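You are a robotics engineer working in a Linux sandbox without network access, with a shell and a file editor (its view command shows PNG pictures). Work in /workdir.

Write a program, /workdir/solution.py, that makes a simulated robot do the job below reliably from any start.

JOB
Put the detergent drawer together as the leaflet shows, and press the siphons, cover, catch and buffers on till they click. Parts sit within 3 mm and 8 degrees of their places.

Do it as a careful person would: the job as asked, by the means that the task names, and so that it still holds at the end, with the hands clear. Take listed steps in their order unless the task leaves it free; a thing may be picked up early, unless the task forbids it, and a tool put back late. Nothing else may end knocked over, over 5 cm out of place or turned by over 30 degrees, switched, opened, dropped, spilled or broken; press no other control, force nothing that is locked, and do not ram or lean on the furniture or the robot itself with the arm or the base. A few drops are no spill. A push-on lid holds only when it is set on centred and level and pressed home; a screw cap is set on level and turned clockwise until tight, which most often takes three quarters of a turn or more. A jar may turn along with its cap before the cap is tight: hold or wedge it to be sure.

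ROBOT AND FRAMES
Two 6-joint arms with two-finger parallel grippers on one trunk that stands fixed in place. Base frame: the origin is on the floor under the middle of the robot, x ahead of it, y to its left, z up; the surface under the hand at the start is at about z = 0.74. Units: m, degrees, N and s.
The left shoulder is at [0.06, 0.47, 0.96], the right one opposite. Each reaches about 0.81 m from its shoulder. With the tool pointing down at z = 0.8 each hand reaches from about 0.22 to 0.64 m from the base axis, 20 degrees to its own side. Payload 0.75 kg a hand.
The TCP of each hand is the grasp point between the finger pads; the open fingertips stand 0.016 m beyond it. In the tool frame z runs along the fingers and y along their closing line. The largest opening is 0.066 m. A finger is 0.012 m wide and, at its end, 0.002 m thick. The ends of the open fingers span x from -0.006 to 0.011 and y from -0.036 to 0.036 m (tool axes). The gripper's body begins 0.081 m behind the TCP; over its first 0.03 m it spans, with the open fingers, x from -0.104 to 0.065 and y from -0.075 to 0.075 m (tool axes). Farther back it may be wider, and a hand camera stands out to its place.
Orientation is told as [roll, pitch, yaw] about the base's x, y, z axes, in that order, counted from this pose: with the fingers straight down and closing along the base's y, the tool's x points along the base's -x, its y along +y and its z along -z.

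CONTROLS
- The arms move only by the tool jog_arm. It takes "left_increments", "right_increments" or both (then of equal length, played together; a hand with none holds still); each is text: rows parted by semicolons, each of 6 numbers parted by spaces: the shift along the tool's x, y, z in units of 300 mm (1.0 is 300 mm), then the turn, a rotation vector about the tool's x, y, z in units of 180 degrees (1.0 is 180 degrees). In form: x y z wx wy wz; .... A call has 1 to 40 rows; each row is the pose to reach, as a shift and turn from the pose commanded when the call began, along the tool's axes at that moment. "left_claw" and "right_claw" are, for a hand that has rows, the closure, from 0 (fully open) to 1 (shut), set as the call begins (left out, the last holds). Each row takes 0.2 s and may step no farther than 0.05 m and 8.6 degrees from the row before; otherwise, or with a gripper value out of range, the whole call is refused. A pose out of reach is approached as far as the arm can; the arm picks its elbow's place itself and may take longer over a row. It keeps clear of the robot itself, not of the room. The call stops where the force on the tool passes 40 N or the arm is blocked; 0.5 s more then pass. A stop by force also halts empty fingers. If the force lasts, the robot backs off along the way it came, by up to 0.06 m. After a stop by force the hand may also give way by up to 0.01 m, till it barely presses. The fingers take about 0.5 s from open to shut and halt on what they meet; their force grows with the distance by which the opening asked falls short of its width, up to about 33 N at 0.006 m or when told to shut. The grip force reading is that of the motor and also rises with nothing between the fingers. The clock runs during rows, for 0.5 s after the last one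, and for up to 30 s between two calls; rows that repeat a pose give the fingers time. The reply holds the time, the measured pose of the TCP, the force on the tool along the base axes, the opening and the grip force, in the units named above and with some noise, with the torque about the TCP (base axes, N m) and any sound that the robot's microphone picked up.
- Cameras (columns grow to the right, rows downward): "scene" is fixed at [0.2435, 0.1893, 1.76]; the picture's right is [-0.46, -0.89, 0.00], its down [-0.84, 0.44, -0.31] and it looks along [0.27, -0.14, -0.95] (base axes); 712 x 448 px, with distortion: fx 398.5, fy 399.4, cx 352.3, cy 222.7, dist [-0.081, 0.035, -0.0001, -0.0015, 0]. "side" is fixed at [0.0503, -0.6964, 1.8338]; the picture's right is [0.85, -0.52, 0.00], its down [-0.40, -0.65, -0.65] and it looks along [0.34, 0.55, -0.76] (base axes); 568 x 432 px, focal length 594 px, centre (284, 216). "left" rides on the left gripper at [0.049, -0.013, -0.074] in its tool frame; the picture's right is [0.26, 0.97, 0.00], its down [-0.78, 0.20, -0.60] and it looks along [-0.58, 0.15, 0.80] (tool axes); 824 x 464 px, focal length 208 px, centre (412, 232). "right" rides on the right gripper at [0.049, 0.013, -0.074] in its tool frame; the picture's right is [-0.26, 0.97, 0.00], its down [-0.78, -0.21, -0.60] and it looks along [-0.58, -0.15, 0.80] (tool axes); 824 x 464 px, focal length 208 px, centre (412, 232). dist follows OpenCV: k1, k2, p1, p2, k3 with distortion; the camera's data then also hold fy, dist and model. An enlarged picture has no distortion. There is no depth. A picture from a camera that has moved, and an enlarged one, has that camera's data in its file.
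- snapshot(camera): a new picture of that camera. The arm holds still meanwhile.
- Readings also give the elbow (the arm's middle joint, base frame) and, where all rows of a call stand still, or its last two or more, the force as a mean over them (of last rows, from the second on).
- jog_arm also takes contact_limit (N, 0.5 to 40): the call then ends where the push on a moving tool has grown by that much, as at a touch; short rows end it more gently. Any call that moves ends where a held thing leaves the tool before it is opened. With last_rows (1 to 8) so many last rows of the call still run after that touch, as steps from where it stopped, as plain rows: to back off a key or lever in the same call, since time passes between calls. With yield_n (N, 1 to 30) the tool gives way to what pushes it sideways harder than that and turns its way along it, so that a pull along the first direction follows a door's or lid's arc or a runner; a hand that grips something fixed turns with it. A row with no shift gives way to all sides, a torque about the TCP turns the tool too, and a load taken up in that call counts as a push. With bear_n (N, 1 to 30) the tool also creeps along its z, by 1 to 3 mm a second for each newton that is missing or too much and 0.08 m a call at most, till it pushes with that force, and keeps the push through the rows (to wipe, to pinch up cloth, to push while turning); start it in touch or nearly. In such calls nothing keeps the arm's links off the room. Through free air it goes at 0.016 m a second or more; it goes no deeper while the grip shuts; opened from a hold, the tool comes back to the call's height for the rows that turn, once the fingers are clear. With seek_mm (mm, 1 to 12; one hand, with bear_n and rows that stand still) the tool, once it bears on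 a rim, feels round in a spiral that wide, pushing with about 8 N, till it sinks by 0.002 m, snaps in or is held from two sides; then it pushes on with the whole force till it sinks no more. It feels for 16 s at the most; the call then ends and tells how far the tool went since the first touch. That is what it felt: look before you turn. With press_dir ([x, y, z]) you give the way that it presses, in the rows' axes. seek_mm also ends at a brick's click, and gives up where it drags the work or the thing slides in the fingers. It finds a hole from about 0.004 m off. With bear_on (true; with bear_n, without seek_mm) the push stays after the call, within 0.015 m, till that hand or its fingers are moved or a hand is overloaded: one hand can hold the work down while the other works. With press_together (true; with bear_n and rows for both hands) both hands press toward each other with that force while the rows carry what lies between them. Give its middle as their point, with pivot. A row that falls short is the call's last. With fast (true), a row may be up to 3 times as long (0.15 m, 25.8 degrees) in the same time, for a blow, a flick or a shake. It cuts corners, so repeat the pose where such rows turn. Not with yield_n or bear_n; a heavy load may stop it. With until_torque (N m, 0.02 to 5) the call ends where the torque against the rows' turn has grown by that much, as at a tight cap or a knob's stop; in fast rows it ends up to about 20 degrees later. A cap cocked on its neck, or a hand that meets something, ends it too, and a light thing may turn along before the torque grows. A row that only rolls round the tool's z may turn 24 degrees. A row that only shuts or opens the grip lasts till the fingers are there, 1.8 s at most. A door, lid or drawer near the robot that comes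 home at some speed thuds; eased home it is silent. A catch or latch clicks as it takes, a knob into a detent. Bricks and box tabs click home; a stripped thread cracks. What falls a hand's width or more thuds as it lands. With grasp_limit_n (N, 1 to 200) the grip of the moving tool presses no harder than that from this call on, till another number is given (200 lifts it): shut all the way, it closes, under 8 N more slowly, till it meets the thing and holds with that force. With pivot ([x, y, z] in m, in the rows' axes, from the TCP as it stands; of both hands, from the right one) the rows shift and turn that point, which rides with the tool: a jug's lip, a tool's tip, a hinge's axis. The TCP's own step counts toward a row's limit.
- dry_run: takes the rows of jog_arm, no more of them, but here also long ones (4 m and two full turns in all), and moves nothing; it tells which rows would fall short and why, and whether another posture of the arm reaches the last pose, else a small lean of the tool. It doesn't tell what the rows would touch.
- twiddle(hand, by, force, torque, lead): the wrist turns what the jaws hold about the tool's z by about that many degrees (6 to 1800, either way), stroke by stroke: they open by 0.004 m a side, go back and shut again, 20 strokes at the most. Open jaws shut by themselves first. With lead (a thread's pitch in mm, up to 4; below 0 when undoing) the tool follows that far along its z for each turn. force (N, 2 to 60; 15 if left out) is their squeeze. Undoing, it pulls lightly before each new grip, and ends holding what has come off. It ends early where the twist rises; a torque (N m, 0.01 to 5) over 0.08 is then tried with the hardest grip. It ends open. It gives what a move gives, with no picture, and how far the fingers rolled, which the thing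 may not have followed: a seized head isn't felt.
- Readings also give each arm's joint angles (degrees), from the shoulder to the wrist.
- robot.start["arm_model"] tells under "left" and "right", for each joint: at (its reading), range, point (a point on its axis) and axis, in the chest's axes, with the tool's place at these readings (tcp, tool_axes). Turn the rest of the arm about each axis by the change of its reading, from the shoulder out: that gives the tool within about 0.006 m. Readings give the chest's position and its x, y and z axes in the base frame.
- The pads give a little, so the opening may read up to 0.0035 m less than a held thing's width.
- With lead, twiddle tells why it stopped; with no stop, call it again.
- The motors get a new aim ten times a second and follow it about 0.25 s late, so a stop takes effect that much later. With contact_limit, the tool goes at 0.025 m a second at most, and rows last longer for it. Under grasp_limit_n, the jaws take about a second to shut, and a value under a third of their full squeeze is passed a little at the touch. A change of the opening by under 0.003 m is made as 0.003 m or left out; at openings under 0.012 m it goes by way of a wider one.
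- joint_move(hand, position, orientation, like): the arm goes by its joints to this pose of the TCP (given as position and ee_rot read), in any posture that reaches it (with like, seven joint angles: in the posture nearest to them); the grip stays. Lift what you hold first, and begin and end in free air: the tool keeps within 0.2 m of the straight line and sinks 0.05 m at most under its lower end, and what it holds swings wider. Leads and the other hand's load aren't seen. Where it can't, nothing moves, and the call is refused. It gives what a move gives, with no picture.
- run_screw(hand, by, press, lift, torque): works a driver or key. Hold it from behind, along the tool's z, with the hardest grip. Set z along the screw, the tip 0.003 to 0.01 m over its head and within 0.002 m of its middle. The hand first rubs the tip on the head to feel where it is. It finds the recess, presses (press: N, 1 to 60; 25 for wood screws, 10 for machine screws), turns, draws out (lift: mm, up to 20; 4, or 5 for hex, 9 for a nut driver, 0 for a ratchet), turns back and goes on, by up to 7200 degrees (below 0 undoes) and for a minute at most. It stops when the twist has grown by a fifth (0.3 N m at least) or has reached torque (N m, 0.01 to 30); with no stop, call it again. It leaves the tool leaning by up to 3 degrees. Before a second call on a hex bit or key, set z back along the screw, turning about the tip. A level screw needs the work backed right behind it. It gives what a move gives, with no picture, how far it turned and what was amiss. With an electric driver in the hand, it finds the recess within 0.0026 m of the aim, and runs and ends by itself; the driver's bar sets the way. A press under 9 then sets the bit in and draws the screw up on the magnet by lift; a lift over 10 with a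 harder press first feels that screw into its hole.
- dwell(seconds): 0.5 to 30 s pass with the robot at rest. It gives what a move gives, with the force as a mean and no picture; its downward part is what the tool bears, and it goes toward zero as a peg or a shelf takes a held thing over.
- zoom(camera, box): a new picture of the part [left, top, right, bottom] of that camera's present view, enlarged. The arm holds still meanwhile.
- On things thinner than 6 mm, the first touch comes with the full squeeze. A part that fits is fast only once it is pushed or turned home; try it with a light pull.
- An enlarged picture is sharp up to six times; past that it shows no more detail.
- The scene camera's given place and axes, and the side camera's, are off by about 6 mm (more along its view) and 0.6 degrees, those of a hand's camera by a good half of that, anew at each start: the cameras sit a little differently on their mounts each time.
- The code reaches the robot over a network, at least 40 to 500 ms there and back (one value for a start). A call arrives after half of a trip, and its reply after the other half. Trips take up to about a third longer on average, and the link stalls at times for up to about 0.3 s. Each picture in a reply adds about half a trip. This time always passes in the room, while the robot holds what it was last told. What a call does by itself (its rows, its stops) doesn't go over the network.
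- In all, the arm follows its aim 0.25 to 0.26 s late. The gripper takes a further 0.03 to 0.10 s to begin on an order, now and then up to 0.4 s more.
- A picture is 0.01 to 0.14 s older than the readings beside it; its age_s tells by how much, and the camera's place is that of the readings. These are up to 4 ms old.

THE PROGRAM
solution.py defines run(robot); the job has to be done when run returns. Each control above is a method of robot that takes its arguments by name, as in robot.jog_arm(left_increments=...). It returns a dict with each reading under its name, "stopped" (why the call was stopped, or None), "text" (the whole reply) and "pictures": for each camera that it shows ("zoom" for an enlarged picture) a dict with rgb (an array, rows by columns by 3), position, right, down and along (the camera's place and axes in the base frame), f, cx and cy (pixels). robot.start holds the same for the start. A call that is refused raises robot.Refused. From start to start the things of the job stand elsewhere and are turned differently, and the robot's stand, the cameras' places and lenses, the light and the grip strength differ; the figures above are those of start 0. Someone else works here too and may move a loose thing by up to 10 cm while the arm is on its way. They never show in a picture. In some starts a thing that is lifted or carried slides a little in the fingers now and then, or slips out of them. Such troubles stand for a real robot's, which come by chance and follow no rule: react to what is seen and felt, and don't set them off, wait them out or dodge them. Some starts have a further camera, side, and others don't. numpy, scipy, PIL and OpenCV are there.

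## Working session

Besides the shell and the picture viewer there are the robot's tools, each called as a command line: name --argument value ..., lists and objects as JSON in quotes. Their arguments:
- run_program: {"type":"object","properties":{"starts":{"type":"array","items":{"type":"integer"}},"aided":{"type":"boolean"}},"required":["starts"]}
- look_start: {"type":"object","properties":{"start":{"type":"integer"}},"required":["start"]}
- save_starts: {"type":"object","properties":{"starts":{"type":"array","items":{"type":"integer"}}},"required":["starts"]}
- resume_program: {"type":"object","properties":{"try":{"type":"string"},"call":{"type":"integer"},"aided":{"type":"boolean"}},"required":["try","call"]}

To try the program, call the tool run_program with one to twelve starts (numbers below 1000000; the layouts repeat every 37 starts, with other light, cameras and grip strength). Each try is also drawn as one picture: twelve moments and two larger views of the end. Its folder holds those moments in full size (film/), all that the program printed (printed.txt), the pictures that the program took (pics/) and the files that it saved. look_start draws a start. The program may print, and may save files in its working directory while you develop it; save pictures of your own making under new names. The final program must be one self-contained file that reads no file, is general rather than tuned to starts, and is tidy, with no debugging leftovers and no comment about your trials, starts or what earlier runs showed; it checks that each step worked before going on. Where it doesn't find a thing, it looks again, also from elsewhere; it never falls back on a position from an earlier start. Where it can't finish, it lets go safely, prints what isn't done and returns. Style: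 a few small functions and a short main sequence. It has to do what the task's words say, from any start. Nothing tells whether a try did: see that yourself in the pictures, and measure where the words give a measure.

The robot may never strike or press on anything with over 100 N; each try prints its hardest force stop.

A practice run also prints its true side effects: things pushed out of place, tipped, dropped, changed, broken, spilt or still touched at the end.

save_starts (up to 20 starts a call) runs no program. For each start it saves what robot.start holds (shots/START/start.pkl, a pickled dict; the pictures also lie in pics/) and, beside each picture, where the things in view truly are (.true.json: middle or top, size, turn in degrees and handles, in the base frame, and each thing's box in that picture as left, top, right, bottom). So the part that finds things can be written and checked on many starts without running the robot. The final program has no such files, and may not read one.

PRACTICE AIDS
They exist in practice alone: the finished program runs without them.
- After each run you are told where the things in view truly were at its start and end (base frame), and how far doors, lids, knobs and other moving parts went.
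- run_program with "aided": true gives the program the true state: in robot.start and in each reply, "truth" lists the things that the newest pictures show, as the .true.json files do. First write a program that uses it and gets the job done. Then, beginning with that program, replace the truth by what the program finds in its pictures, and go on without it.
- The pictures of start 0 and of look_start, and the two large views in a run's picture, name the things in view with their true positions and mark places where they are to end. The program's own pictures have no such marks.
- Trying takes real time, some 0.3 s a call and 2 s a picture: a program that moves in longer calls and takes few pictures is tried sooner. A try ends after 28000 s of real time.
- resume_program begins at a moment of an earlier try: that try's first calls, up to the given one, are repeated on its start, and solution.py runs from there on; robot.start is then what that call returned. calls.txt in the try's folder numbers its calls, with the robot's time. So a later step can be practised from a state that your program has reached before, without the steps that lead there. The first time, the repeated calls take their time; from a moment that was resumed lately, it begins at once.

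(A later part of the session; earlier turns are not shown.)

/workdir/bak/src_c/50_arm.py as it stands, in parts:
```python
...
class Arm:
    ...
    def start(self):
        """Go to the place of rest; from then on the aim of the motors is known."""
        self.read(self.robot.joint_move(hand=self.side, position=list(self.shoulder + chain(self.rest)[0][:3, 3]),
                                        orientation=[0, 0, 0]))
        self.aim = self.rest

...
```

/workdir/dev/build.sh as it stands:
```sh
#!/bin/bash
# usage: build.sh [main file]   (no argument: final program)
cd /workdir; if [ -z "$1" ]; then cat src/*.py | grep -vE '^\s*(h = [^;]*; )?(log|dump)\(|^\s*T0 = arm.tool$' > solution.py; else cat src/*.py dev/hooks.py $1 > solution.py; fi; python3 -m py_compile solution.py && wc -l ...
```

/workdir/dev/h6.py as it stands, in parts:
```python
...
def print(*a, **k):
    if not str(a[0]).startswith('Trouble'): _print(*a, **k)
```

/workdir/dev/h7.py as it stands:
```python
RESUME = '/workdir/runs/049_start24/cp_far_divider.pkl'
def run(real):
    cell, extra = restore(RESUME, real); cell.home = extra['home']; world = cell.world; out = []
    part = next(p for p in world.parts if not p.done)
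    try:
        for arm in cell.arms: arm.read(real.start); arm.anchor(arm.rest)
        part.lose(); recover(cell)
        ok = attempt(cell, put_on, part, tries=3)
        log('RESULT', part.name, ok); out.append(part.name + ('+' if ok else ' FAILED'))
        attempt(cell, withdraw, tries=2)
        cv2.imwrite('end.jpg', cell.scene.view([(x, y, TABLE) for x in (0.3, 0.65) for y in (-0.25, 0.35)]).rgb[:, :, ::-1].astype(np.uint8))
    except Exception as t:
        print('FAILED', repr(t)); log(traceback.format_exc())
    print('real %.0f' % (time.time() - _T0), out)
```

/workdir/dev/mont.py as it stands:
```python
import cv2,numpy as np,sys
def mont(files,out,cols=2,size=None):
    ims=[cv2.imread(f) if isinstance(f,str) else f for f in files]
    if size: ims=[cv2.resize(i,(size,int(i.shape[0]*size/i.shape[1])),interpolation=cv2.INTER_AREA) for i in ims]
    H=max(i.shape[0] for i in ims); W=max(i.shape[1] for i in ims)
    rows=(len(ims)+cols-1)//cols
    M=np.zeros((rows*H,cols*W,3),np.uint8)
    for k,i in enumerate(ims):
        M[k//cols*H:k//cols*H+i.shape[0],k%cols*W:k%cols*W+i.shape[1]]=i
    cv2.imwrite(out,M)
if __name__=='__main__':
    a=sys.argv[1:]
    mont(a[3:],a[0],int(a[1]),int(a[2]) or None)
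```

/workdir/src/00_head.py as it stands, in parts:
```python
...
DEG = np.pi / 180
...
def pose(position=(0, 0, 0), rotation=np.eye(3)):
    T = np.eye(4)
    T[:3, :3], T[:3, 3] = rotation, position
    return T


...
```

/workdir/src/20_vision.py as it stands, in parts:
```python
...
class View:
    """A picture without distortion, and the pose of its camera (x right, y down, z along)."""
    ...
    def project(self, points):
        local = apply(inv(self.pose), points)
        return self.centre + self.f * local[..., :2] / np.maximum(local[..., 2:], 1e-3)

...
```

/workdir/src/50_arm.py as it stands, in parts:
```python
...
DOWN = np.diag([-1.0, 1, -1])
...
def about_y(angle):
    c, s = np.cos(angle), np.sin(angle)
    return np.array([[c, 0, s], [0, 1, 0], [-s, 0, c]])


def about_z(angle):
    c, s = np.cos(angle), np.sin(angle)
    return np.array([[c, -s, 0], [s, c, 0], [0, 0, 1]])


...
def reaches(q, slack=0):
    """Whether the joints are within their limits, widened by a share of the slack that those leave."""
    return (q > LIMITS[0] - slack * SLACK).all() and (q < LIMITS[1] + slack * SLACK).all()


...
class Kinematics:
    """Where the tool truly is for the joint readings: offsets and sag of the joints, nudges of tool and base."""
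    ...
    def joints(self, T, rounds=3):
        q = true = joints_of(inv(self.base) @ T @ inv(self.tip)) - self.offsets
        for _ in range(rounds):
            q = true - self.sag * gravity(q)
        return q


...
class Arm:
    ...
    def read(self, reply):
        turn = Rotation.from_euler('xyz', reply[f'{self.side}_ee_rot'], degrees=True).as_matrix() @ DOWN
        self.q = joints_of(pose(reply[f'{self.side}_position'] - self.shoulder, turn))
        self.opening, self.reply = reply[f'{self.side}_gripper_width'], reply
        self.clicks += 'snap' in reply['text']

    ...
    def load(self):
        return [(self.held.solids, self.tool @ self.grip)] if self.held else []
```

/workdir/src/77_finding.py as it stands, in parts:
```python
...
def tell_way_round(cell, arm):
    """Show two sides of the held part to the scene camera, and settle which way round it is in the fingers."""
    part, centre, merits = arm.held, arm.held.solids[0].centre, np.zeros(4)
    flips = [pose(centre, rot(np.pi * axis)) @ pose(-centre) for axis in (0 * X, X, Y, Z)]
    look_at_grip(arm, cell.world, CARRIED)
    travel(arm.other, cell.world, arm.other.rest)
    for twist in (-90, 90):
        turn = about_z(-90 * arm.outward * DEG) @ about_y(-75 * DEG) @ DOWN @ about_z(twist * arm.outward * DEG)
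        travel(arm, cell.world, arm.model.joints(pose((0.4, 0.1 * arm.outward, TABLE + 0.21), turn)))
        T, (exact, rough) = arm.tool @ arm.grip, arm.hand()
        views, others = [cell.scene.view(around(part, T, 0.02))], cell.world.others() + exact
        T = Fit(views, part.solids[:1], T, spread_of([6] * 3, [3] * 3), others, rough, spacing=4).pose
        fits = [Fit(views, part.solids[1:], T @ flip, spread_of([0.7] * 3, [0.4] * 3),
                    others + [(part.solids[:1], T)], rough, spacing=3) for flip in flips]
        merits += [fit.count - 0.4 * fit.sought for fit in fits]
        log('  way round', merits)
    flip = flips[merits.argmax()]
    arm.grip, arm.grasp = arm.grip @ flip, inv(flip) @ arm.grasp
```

```bash
cd /workdir && grep -E "STOPPED|PLAN|TROUBLE|poses|HAND|TEXT|opening|way|RESULT|tap|inspect" runs/050_start24/log.txt | cut -c1-170; n=$(grep tell_way runs/050_start24/log.txt | awk '{printf "runs/050_start24/f%03d_0.jpg ", $3}' | cut -d' ' -f1-10); python3 dev/mont.py v/m.jpg 4 390 $n runs/050_start24/end.jpg
```

```text
 250   poses 17 [(1.4, 0.0), (1.38, -0.0), (1.24, 0.2), (1.19, 0.0), (1.06, -0.1)]
 252 PLAN near_divider left cost 3.4 pinch P [0.26 0.97 0.  ] [ -0.34 -12.85  23.  ] 0.046
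 272   opening 44.8 of 46.0
 289   fit 114 tell_way_round near divider s0.86 n134 [ 0.4 -4.3 -0.5] [-1.2  0.4 -0.4] 0.1s
 289   fit 115 tell_way_round near divider s0.14 n2 [-0.1  0.3 -0. ] [0.  0.1 0. ] 0.0s
 289   fit 116 tell_way_round near divider s0.75 n4 [-0.2 -0.2 -0. ] [-0.  0. -0.] 0.0s
 289   fit 117 tell_way_round near divider s0.24 n5 [0.6 0.4 0.1] [-0.1  0.2  0. ] 0.0s
 289   fit 118 tell_way_round near divider s0.04 n0 [-0.1 -0.  -0. ] [-0. -0.  0.] 0.0s
 289   way round [-5.15  2.24 -3.8  -3.21]
 297   fit 119 tell_way_round near divider s0.88 n138 [ 2.  -4.3 -2.4] [ 0.1 -0.3  0.5] 0.1s
 297   fit 120 tell_way_round near divider s0.05 n0 [0.4 0.1 0.1] [-0.  0. -0.] 0.0s
 297   fit 121 tell_way_round near divider s0.70 n4 [-0.3  0.5 -0.1] [ 0.   0.  -0.1] 0.0s
 297   fit 122 tell_way_round near divider s0.22 n3 [ 0.8 -1.5  0.2] [-0.1 -0.  -0.2] 0.0s
 297   fit 123 tell_way_round near divider s0.07 n0 [-0.2  0.  -0. ] [-0. -0. -0.] 0.0s
 297   way round [-11.65   4.19  -6.74  -4.91]
 299 HAND left [-0.28  0.   -0.96] [61.8   0.   46.38] 0.004 [0.54 0.06 0.88]
 329   opening 2.7 of 4.0
 377   tap near divider [ 0.15 -0.12 -7.82 -0.06  0.1   0.14]
 433   inspect near divider s0.72 n140 [0.57 0.34]
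 433 RESULT near divider True
```

View /workdir/v/m.jpg

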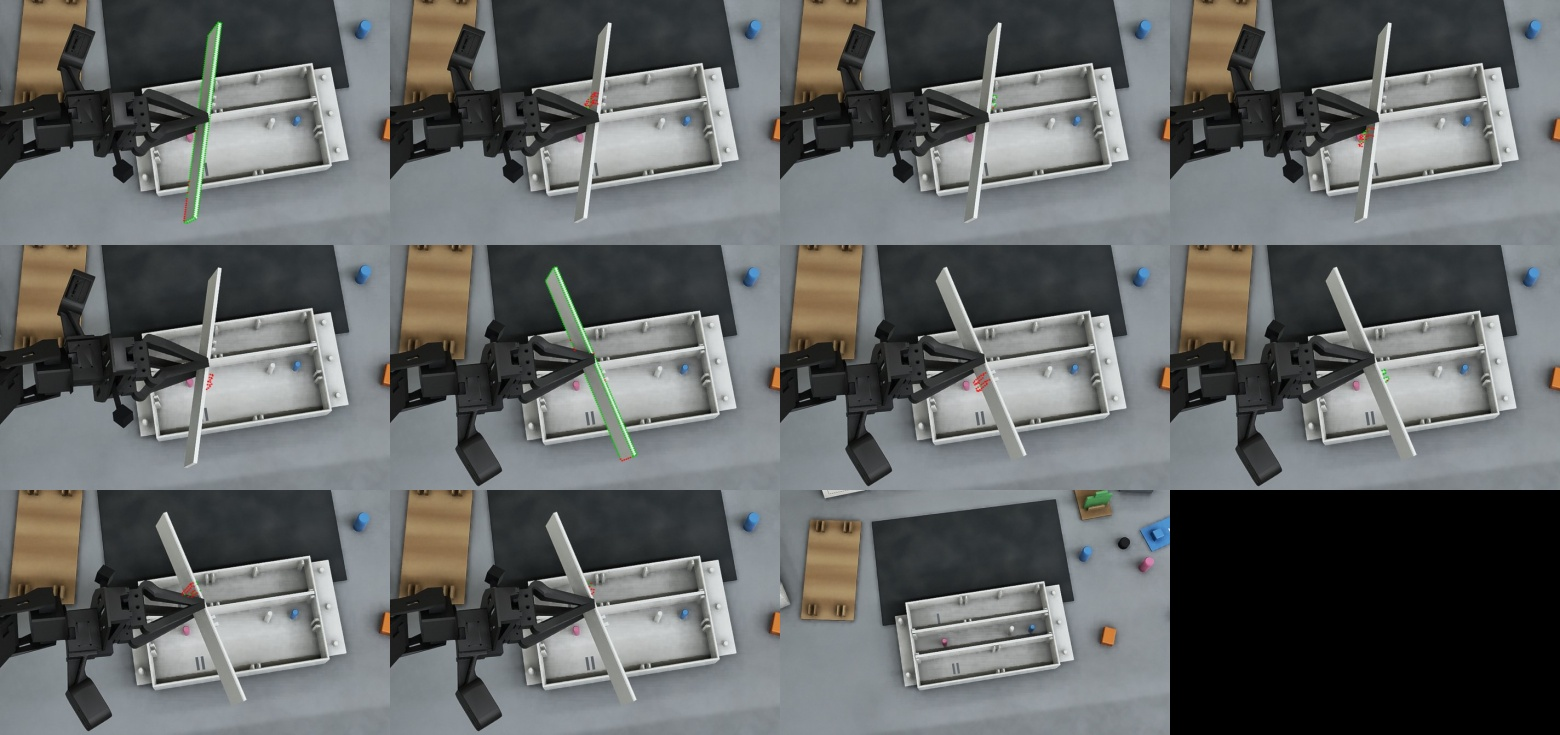

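```bash
cd /workdir && cat > /tmp/q.py <<'E'
exec(open('/workdir/dev/all.py').read())
for o in (1,):
  sh=np.array([0.06,0.47*o,0.96]); m=Kinematics(sh,np.zeros(24))
  for head,lean,place in ((90,75,(0.40,0.25,0.95)),(90,75,(0.42,0.25,0.95)),(75,75,(0.44,0.25,0.95)),(90,75,(0.44,0.27,0.95))):
    for tw in (-90,90):
        R=about_z(-o*head*DEG)@about_y(-lean*DEG)@DOWN@about_z(tw*DEG)
        q=m.joints(pose(np.multiply(place,(1,o,1)),R)); print(o,head,lean,tw,np.degrees(q).round(),reaches(q,-1),R[:,2])
for s in sorted(glob.glob('/workdir/shots/*/start.pkl')):
    v=View(pickle.load(open(s,'rb'))['pictures']['scene'])
    P=np.array([(x,y,0.95) for x in (0.3,0.54) for y in (-0.26,0.26)]); p=v.project(P)
    print(s.split('/')[-2],v.pose[:3,3],np.minimum(p,v.size-p).min().round(),end=' | ')
E
python3 /tmp/q.py
```

```text
1 90 75 -90 [ -5.  17. 122. -83.  76.  48.] True [ 0.   -0.97 -0.26]
1 90 75 90 [  -5.   17.  122.  -83.   76. -132.] True [ 0.   -0.97 -0.26]
1 90 75 -90 [ -4.  20. 118. -83.  76.  46.] True [ 0.   -0.97 -0.26]
1 90 75 90 [  -4.   20.  118.  -83.   76. -134.] True [ 0.   -0.97 -0.26]
1 75 75 -90 [ -6.  16. 124. -96.  65.  49.] True [ 0.25 -0.93 -0.26]
1 75 75 90 [  -6.   16.  124.  -96.   65. -131.] True [ 0.25 -0.93 -0.26]
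1 90 75 -90 [ -1.  22. 113. -80.  79.  44.] True [ 0.   -0.97 -0.26]
1 90 75 90 [  -1.   22.  113.  -80.   79. -136.] True [ 0.   -0.97 -0.26]
0 [0.24 0.19 1.76] 107.0 | 1 [ 0.55 -0.3   1.83] 37.0 | 10 [-0.07 -0.03  2.09] 148.0 | 11 [0.25 0.12 1.83] 102.0 | 12 [ 0.27 -0.06  1.97] 87.0 | 13 [0.2  0.1  1.95] 117.0 | 14 [0.7  0.   1.79] 63.0 | 15 [0.24 0.17 1.75] 33.0 | 16 [0.28 0.11 1.85] 126.0 | 17 [0.28 0.1  1.86] 137.0 | 18 [0.18 0.17 1.79] 52.0 | 19 [ 0.3  -0.03  1.83] 119.0 | 2 [0.33 0.23 1.76] 85.0 | 3 [0.13 0.17 1.77] 37.0 | 37 [ 0.28 -0.08  1.78] 99.0 | 38 [ 0.15 -0.01  1.81] 102.0 | 4 [0.28 0.25 1.81] 79.0 | 5 [0.18 0.03 1.74] 81.0 | 6 [ 0.53 -0.16  1.85] 126.0 | 7 [0.29 0.06 1.78] 4.0 | 74 [0.32 0.19 1.78] 109.0 | 8 [ 0.11 -0.29  1.94] 108.0 | 9 [0.19 0.07 1.79] 83.0 | 
```

```bash
cd /workdir && sed -i 's/pose((0.4, 0.1 \* arm.outward, TABLE + 0.21), turn)/pose((0.42, 0.25 * arm.outward, TABLE + 0.21), turn)/' src/77_finding.py && dev/build.sh dev/h6.py
```

```text
2171 solution.py
```

run_program --starts '[150,151,152,153,154,155,156,157]'

```text
start 150: the program ran to its end; ended at 590 s after 289 calls; force stops 0; side effects: none; picture: runs/051_start150/film.png
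truly, at the start (base frame, m): long divider middle [0.555, 0.275, 0.768], turned 1.0 degrees; long divider middle [0.556, 0.227, 0.768], turned 1.0 degrees; liquid gate middle [0.653, -0.196, 0.776], turned -89.0 degrees; prewash baffle middle [0.701, -0.195, 0.776], turned -89.0 degrees; powder sieve middle [0.646, -0.324, 0.771], turned -78.0 degrees; drawer front middle [0.467, 0.345, 0.77], turned -97.0 degrees; blue siphon middle [0.595, -0.212, 0.76], turned -127.0 degrees; pink siphon middle [0.525, -0.192, 0.76], turned -112.0 degrees; softener cover middle [0.542, -0.328, 0.749], turned -96.0 degrees; rubber buffer middle [0.414, -0.118, 0.748], turned -58.0 degrees; rubber buffer middle [0.448, -0.182, 0.748], turned -110.0 degrees; release catch middle [0.412, -0.226, 0.749], turned -76.0 degrees; detergent drawer middle [0.55, 0.018, 0.773], turned -90.0 degrees; gate holder middle [0.677, -0.195, 0.748], turned -89.0 degrees
truly, at the end (base frame, m): long divider middle [0.555, 0.275, 0.768], turned 1.0 degrees; long divider middle [0.446, 0.028, 0.77], turned 88.0 degrees; liquid gate middle [0.653, -0.196, 0.776], turned -89.0 degrees; prewash baffle middle [0.701, -0.195, 0.776], turned -89.0 degrees; powder sieve middle [0.646, -0.324, 0.771], turned -78.0 degrees; drawer front middle [0.467, 0.345, 0.77], turned -97.0 degrees; blue siphon middle [0.595, -0.212, 0.76], turned -127.0 degrees; pink siphon middle [0.525, -0.192, 0.76], turned -112.0 degrees; softener cover middle [0.542, -0.328, 0.749], turned -96.0 degrees; rubber buffer middle [0.423, -0.305, 0.748], turned -65.0 degrees; rubber buffer middle [0.448, -0.182, 0.748], turned -110.0 degrees; release catch middle [0.412, -0.226, 0.749], turned -76.0 degrees
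real 978 ['far divider FAILED']

start 151: the program ran to its end; ended at 788 s after 366 calls; force stops 0; side effects: none; picture: runs/051_start151/film.png
truly, at the start (base frame, m): long divider middle [0.541, 0.298, 0.768], turned -8.0 degrees; long divider middle [0.535, 0.251, 0.768], turned -8.0 degrees; liquid gate middle [0.641, -0.191, 0.776], turned -94.0 degrees; prewash baffle middle [0.689, -0.195, 0.776], turned -94.0 degrees; powder sieve middle [0.641, -0.336, 0.771], turned -112.0 degrees; drawer front middle [0.612, 0.414, 0.77], turned -81.0 degrees; blue siphon middle [0.556, -0.182, 0.76], turned -110.0 degrees; pink siphon middle [0.593, -0.233, 0.76], turned -76.0 degrees; softener cover middle [0.557, -0.312, 0.749], turned -84.0 degrees; rubber buffer middle [0.462, -0.192, 0.748], turned -105.0 degrees; rubber buffer middle [0.458, -0.273, 0.748], turned -128.0 degrees; release catch middle [0.484, -0.319, 0.749], turned -68.0 degrees; detergent drawer middle [0.55, 0.018, 0.773], turned -90.0 degrees; divider holder middle [0.538, 0.277, 0.748], turned -98.0 degrees; gate holder middle [0.665, -0.193, 0.748], turned -94.0 degrees
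truly, at the end (base frame, m): long divider middle [0.375, 0.024, 0.778], turned -86.0 degrees; long divider middle [0.44, 0.027, 0.77], turned 92.0 degrees; liquid gate middle [0.641, -0.191, 0.776], turned -94.0 degrees; prewash baffle middle [0.689, -0.195, 0.776], turned -94.0 degrees; powder sieve middle [0.641, -0.336, 0.771], turned -112.0 degrees; drawer front middle [0.612, 0.414, 0.77], turned -81.0 degrees; blue siphon middle [0.556, -0.182, 0.76], turned -110.0 degrees; pink siphon middle [0.593, -0.233, 0.76], turned -76.0 degrees; softener cover middle [0.557, -0.312, 0.749], turned -84.0 degrees; rubber buffer middle [0.462, -0.192, 0.748], turned -105.0 degrees; rubber buffer middle [0.458, -0.273, 0.748], turned -128.0 degrees; release catch middle [0.484, -0.319, 0.749], turned -68.0 degrees
real 1203 ['far divider+', 'near divider FAILED']

start 152: the program ran to its end; ended at 736 s after 271 calls; force stops 0; side effects: sd divider1 is still touched; picture: runs/051_start152/film.png
truly, at the start (base frame, m): long divider middle [0.507, 0.186, 0.768], turned 12.0 degrees; long divider middle [0.517, 0.139, 0.768], turned 12.0 degrees; liquid gate middle [0.683, -0.29, 0.776], turned -57.0 degrees; prewash baffle middle [0.723, -0.264, 0.776], turned -57.0 degrees; powder sieve middle [0.685, -0.393, 0.771], turned -55.0 degrees; drawer front middle [0.466, 0.298, 0.77], turned -68.0 degrees; blue siphon middle [0.558, -0.293, 0.76], turned -81.0 degrees; pink siphon middle [0.446, -0.36, 0.76], turned -113.0 degrees; softener cover middle [0.605, -0.353, 0.749], turned -89.0 degrees; rubber buffer middle [0.386, -0.262, 0.748], turned -120.0 degrees; rubber buffer middle [0.532, -0.338, 0.748], turned -112.0 degrees;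 release catch middle [0.43, -0.407, 0.749], turned -101.0 degrees; divider holder middle [0.512, 0.165, 0.748], turned -78.0 degrees; detergent drawer middle [0.55, -0.082, 0.773], turned -90.0 degrees
truly, at the end (base frame, m): long divider middle [0.507, 0.186, 0.768], turned 12.0 degrees; long divider middle [0.329, -0.432, 0.856], turned 180.0 degrees; liquid gate middle [0.683, -0.29, 0.776], turned -57.0 degrees; prewash baffle middle [0.723, -0.264, 0.776], turned -57.0 degrees; powder sieve middle [0.685, -0.393, 0.771], turned -55.0 degrees; drawer front middle [0.466, 0.298, 0.77], turned -68.0 degrees; blue siphon middle [0.558, -0.293, 0.76], turned -81.0 degrees; pink siphon middle [0.446, -0.36, 0.76], turned -113.0 degrees; softener cover middle [0.605, -0.353, 0.749], turned -89.0 degrees; rubber buffer middle [0.386, -0.262, 0.748], turned -120.0 degrees; rubber buffer middle [0.532, -0.338, 0.748], turned -112.0 degrees; release catch middle [0.43, -0.407, 0.749], turned -101.0 degrees; detergent drawer middle [0.33, -0.159, 0.77], turned -104.0 degrees; gate holder middle [0.703, -0.277, 0.748], turned -57.0 degrees
real 1149 ['far divider FAILED']

start 153: the program ran to its end; ended at 540 s after 285 calls; force stops 0; side effects: none; picture: runs/051_start153/film.png
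truly, at the start (base frame, m): long divider middle [0.578, 0.282, 0.768], turned -6.0 degrees; long divider middle [0.573, 0.234, 0.768], turned -6.0 degrees; liquid gate middle [0.648, -0.202, 0.776], turned -92.0 degrees; prewash baffle middle [0.695, -0.203, 0.776], turned -92.0 degrees; powder sieve middle [0.64, -0.307, 0.771], turned -98.0 degrees; drawer front middle [0.593, 0.406, 0.77], turned -73.0 degrees; blue siphon middle [0.595, -0.211, 0.76], turned -70.0 degrees; pink siphon middle [0.598, -0.173, 0.76], turned -87.0 degrees; softener cover middle [0.545, -0.325, 0.749], turned -103.0 degrees; rubber buffer middle [0.546, -0.18, 0.748], turned -125.0 degrees; rubber buffer middle [0.465, -0.266, 0.748], turned -62.0 degrees; release catch middle [0.356, -0.167, 0.749], turned -105.0 degrees; detergent drawer middle [0.55, 0.018, 0.773], turned -90.0 degrees; divider holder middle [0.575, 0.261, 0.748], turned -96.0 degrees
truly, at the end (base frame, m): long divider middle [0.393, 0.024, 0.768], turned -88.0 degrees; long divider middle [0.438, 0.025, 0.77], turned 92.0 degrees; liquid gate middle [0.648, -0.202, 0.776], turned -92.0 degrees; prewash baffle middle [0.695, -0.203, 0.776], turned -92.0 degrees; powder sieve middle [0.64, -0.307, 0.771], turned -98.0 degrees; drawer front middle [0.593, 0.406, 0.77], turned -73.0 degrees; blue siphon middle [0.595, -0.211, 0.76], turned -70.0 degrees; pink siphon middle [0.598, -0.173, 0.76], turned -87.0 degrees; softener cover middle [0.545, -0.325, 0.749], turned -103.0 degrees; rubber buffer middle [0.546, -0.18, 0.748], turned -125.0 degrees; rubber buffer middle [0.465, -0.266, 0.748], turned -62.0 degrees; release catch middle [0.356, -0.167, 0.749], turned -105.0 degrees
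real 940 ['far divider+', 'near divider+']

start 154: the program ran to its end; ended at 1782 s after 532 calls; force stops 0; side effects: none; picture: runs/051_start154/film.png
truly, at the start (base frame, m): long divider middle [0.53, 0.194, 0.768], turned 14.0 degrees; long divider middle [0.542, 0.147, 0.768], turned 14.0 degrees; liquid gate middle [0.676, -0.31, 0.776], turned -97.0 degrees; prewash baffle middle [0.724, -0.317, 0.776], turned -97.0 degrees; powder sieve middle [0.717, -0.405, 0.771], turned -85.0 degrees; drawer front middle [0.608, 0.311, 0.77], turned -103.0 degrees; blue siphon middle [0.424, -0.265, 0.76], turned -71.0 degrees; pink siphon middle [0.561, -0.368, 0.76], turned -89.0 degrees; softener cover middle [0.629, -0.414, 0.749], turned -73.0 degrees; rubber buffer middle [0.574, -0.312, 0.748], turned -60.0 degrees; rubber buffer middle [0.508, -0.323, 0.748], turned -76.0 degrees; release catch middle [0.458, -0.396, 0.749], turned -76.0 degrees; divider holder middle [0.536, 0.173, 0.748], turned -76.0 degrees; detergent drawer middle [0.55, -0.082, 0.773], turned -90.0 degrees
truly, at the end (base frame, m): long divider middle [0.531, 0.194, 0.768], turned 14.0 degrees; long divider middle [0.39, -0.084, 0.768], turned -91.0 degrees; liquid gate middle [0.676, -0.31, 0.776], turned -97.0 degrees; prewash baffle middle [0.724, -0.317, 0.776], turned -97.0 degrees; powder sieve middle [0.717, -0.405, 0.771], turned -85.0 degrees; drawer front middle [0.608, 0.311, 0.77], turned -103.0 degrees; blue siphon middle [0.424, -0.265, 0.76], turned -71.0 degrees; pink siphon middle [0.561, -0.368, 0.76], turned -89.0 degrees; softener cover middle [0.629, -0.414, 0.749], turned -73.0 degrees; rubber buffer middle [0.574, -0.312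, 0.748], turned -60.0 degrees; rubber buffer middle [0.508, -0.323, 0.748], turned -76.0 degrees; release catch middle [0.458, -0.396, 0.749], turned -76.0 degrees
real 2618 ['far divider FAILED']

start 155: the program ran to its end; ended at 610 s after 270 calls; force stops 1, the hardest at 40 N; side effects: none; picture: runs/051_start155/film.png
truly, at the start (base frame, m): long divider middle [0.47, 0.194, 0.768], turned -3.0 degrees; long divider middle [0.467, 0.146, 0.768], turned -3.0 degrees; liquid gate middle [0.62, -0.292, 0.776], turned -81.0 degrees; prewash baffle middle [0.667, -0.285, 0.776], turned -81.0 degrees; powder sieve middle [0.628, -0.381, 0.771], turned -100.0 degrees; drawer front middle [0.577, 0.302, 0.77], turned -85.0 degrees; blue siphon middle [0.692, -0.186, 0.76], turned -61.0 degrees; pink siphon middle [0.522, -0.346, 0.76], turned -91.0 degrees; softener cover middle [0.543, -0.412, 0.749], turned -103.0 degrees; rubber buffer middle [0.484, -0.277, 0.748], turned -82.0 degrees; rubber buffer middle [0.416, -0.287, 0.748], turned -54.0 degrees; release catch middle [0.372, -0.258, 0.749], turned -80.0 degrees; divider holder middle [0.469, 0.172, 0.748], turned -93.0 degrees; detergent drawer middle [0.55, -0.082, 0.773], turned -90.0 degrees; gate holder middle [0.644, -0.289, 0.748], turned -81.0 degrees
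truly, at the end (base frame, m): long divider middle [0.47, 0.194, 0.768], turned -3.0 degrees; long divider middle [0.486, -0.083, 0.775], turned 132.0 degrees; liquid gate middle [0.62, -0.292, 0.776], turned -81.0 degrees; prewash baffle middle [0.667, -0.285, 0.776], turned -81.0 degrees; powder sieve middle [0.628, -0.381, 0.771], turned -100.0 degrees; drawer front middle [0.577, 0.302, 0.77], turned -85.0 degrees; blue siphon middle [0.692, -0.186, 0.76], turned -61.0 degrees; pink siphon middle [0.522, -0.346, 0.76], turned -91.0 degrees; softener cover middle [0.543, -0.412, 0.749], turned -103.0 degrees; rubber buffer middle [0.484, -0.277, 0.748], turned -82.0 degrees; rubber buffer middle [0.416, -0.287, 0.748], turned -54.0 degrees; release catch middle [0.372, -0.258, 0.749], turned -80.0 degrees
real 976 ['far divider FAILED']

start 156: the program ran to its end; ended at 665 s after 355 calls; force stops 0; side effects: none; picture: runs/051_start156/film.png
truly, at the start (base frame, m): long divider middle [0.574, 0.302, 0.768], turned 2.0 degrees; long divider middle [0.576, 0.254, 0.768], turned 2.0 degrees; liquid gate middle [0.621, -0.22, 0.776], turned -90.0 degrees; prewash baffle middle [0.669, -0.22, 0.776], turned -90.0 degrees; powder sieve middle [0.627, -0.329, 0.771], turned -102.0 degrees; drawer front middle [0.638, 0.41, 0.77], turned -115.0 degrees; blue siphon middle [0.531, -0.172, 0.76], turned -93.0 degrees; pink siphon middle [0.544, -0.261, 0.76], turned -65.0 degrees; softener cover middle [0.545, -0.342, 0.749], turned -90.0 degrees; rubber buffer middle [0.377, -0.166, 0.748], turned -75.0 degrees; rubber buffer middle [0.417, -0.223, 0.748], turned -92.0 degrees; release catch middle [0.393, -0.304, 0.749], turned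 -70.0 degrees; detergent drawer middle [0.55, 0.018, 0.773], turned -90.0 degrees
truly, at the end (base frame, m): long divider middle [0.388, 0.021, 0.768], turned -87.0 degrees; long divider middle [0.433, 0.023, 0.769], turned 93.0 degrees; liquid gate middle [0.621, -0.22, 0.776], turned -90.0 degrees; prewash baffle middle [0.669, -0.22, 0.776], turned -90.0 degrees; powder sieve middle [0.627, -0.329, 0.771], turned -102.0 degrees; drawer front middle [0.638, 0.41, 0.77], turned -115.0 degrees; blue siphon middle [0.531, -0.172, 0.76], turned -93.0 degrees; pink siphon middle [0.544, -0.261, 0.76], turned -65.0 degrees; softener cover middle [0.545, -0.342, 0.749], turned -90.0 degrees; rubber buffer middle [0.377, -0.166, 0.748], turned -75.0 degrees; rubber buffer middle [0.417, -0.223, 0.748], turned -92.0 degrees; release catch middle [0.393, -0.304, 0.749], turned -70.0 degrees
real 1185 ['far divider+', 'near divider+']

start 157: the program ran to its end; ended at 652 s after 353 calls; force stops 0; side effects: none; picture: runs/051_start157/film.png
truly, at the start (base frame, m): long divider middle [0.549, 0.289, 0.768], turned -3.0 degrees; long divider middle [0.547, 0.241, 0.768], turned -3.0 degrees; liquid gate middle [0.646, -0.214, 0.776], turned -88.0 degrees; prewash baffle middle [0.694, -0.212, 0.776], turned -88.0 degrees; powder sieve middle [0.754, -0.299, 0.771], turned -76.0 degrees; drawer front middle [0.503, 0.413, 0.77], turned -54.0 degrees; blue siphon middle [0.532, -0.175, 0.76], turned -103.0 degrees; pink siphon middle [0.436, -0.172, 0.76], turned -117.0 degrees; softener cover middle [0.655, -0.332, 0.749], turned -69.0 degrees; rubber buffer middle [0.566, -0.228, 0.748], turned -76.0 degrees; rubber buffer middle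 [0.398, -0.163, 0.748], turned -101.0 degrees; release catch middle [0.464, -0.331, 0.749], turned -53.0 degrees; detergent drawer middle [0.55, 0.018, 0.773], turned -90.0 degrees; divider holder middle [0.548, 0.268, 0.748], turned -93.0 degrees; gate holder middle [0.67, -0.213, 0.748], turned -88.0 degrees
truly, at the end (base frame, m): long divider middle [0.397, 0.021, 0.768], turned -88.0 degrees; long divider middle [0.436, 0.022, 0.77], turned 92.0 degrees; liquid gate middle [0.646, -0.214, 0.776], turned -88.0 degrees; prewash baffle middle [0.694, -0.212, 0.776], turned -88.0 degrees; powder sieve middle [0.754, -0.299, 0.771], turned -76.0 degrees; drawer front middle [0.503, 0.413, 0.77], turned -54.0 degrees; blue siphon middle [0.532, -0.175, 0.76], turned -103.0 degrees; pink siphon middle [0.436, -0.172, 0.76], turned -117.0 degrees; softener cover middle [0.655, -0.332, 0.749], turned -69.0 degrees; rubber buffer middle [0.566, -0.228, 0.748], turned -76.0 degrees; rubber buffer middle [0.398, -0.163, 0.748], turned -101.0 degrees; release catch middle [0.464, -0.331, 0.749], turned -53.0 degrees
real 1182 ['far divider+', 'near divider+']
```

```bash
cd /workdir; ls; ls src; wc -l src/*; ls runs | tail -20; cat dev/build.sh
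```

```text
__pycache__
bak
dev
pics
runs
shots
solution.py
src
start0
v
00_head.py
10_shapes.py
20_vision.py
30_things.py
40_survey.py
50_arm.py
60_plan.py
70_calibrate.py
75_looking.py
77_finding.py
80_skills.py
85_handover.py
90_main.py
    72 src/00_head.py
    55 src/10_shapes.py
   188 src/20_vision.py
   156 src/30_things.py
   222 src/40_survey.py
   216 src/50_arm.py
   166 src/60_plan.py
   102 src/70_calibrate.py
   103 src/75_looking.py
   198 src/77_finding.py
   328 src/80_skills.py
   145 src/85_handover.py
    95 src/90_main.py
  2046 total
048_start128
048_start129
048_start130
048_start148
048_start149
049_start20
049_start21
049_start22
049_start23
049_start24
049_start25
050_start24
051_start150
051_start151
051_start152
051_start153
051_start154
051_start155
051_start156
051_start157
#!/bin/bash
# usage: build.sh [main file]   (no argument: final program)
cd /workdir; if [ -z "$1" ]; then cat src/*.py | grep -vE '^\s*(h = [^;]*; )?(log|dump)\(|^\s*T0 = arm.tool$' > solution.py; else cat src/*.py dev/hooks.py $1 > solution.py; fi; python3 -m py_compile solution.py && wc -l solution.py
```

```bash
cd /workdir; for s in 157 154 152; do echo "== $s"; grep -E "DROP|RESULT|TROUBLE|STOPPED|PLAN|poses|HAND|way round|inspect" runs/051_start$s/log.txt | cut -c1-220 | tail -40; done
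```

```text
== 157
 188 PLAN far_divider left cost 1.8 lean 0 [ 2.5  0.  46. ] 0.004 True
 227 DROP far divider 0.9
 392   poses 17 [(1.3, -0.0), (1.21, -0.1), (1.16, 0.1), (1.12, 0.1), (1.11, -0.1)]
 407 PLAN far_divider left cost 4.7 pinch P [-0.26  0.97  0.  ] [ 36.17 -12.85  23.  ] 0.046
 496   way round [ 2.78 -7.34 -6.02 -4.31]
 509   way round [ 10.62  -9.9  -14.69  -9.9 ]
 515 HAND left [ 0.14  0.   -0.99] [-18.64   0.    46.27] 0.004 [0.58 0.1  0.89]
 711   inspect far divider s0.59 n117 [0.5  0.25]
 711 RESULT far divider True
 739 PLAN near_divider left cost 0.2 lean 0 [ 2.5  0.  46. ] 0.004 True
 778 DROP near divider 0.7
 903   poses 17 [(1.73, -0.1), (1.72, 0.0), (1.72, -0.1), (1.64, -0.1), (1.64, 0.0)]
 908 PLAN near_divider left cost 3.4 pinch P [-0. -1.  0.] [-3.  12.5 23. ] 0.046
 976   way round [-5.61 -1.34  1.19 18.66]
 987   way round [-9.96  5.38  1.13 14.78]
 989 HAND left [-0.21  0.   -0.98] [-40.78   0.    46.34] 0.004 [0.34 0.05 0.88]
1168   inspect near divider s0.48 n113 [0.62 0.17]
1168 RESULT near divider True
== 154
 217 PLAN far_divider left cost 2.9 lean -8 [-38.64   0.    46.27] 0.004 True
 273 DROP far divider 1.0
 427   poses 1 []
 503   poses 1 []
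 620   poses 3 []
 707   poses 16 []
 793   poses 9 []
 902   poses 0 []
 959   poses 17 []
1018   poses 0 []
1109   poses 8 []
1176   poses 11 []
1251   poses 7 []
1310   poses 0 []
1310 TROUBLE the far divider is not to be seen ['  File "solution.py", line 1458, in find']
1414   poses 10 []
1477   poses 3 []
1553   poses 0 []
1614   poses 15 []
1676   poses 4 []
1747   poses 0 []
1797   poses 11 []
1852   poses 0 []
1951   poses 5 []
2026   poses 10 []
2087   poses 4 []
2147   poses 2 []
2147 TROUBLE the far divider is not to be seen ['  File "solution.py", line 1458, in find']
2254   poses 9 []
2311   poses 1 []
2395   poses 0 []
2466   poses 14 []
2545   poses 10 [(0.93, -1.0)]
2548 PLAN far_divider right cost 3.9 pinch P [0. 0. 1.] [ 3.  0. -6.] 0.004
2590 STOPPED stopped in row 7 (right hand): the held thing left the tool; the commanded pose is now the measured one
2590 TROUBLE the right arm stopped: stopped in row 7 (right hand): the held thing left the tool; the commanded pose is now the measured one ['  File "solution.py", line 850, in play']
2590 RESULT far divider False
== 152
 203 PLAN far_divider left cost 2.9 lean -12 [-39.22   0.    46.34] 0.004 True
 247 DROP far divider 2.0
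 406   poses 1 []
 482   poses 1 []
 585   poses 1 []
 661   poses 0 []
 721   poses 1 []
 805   poses 0 []
 879   poses 1 []
 953   poses 1 [(0.5, 1.0)]
 953 PLAN far_divider right cost 0.3 lean 0 [ 2.5  0.  46. ] 0.004 True
1019   way round [ 7.24 -5.42  2.64 -3.16]
1037   way round [ 3.38 -2.29 -2.81  3.52]
1061 TROUBLE the drawer is not where it was ['  File "solution.py", line 1194, in look_at']
1105 TROUBLE there is no room to lay the far divider down ['  File "solution.py", line 1571, in put_away']
1132 TROUBLE there is no room to lay the far divider down ['  File "solution.py", line 1571, in put_away']
1132 RESULT far divider False
```

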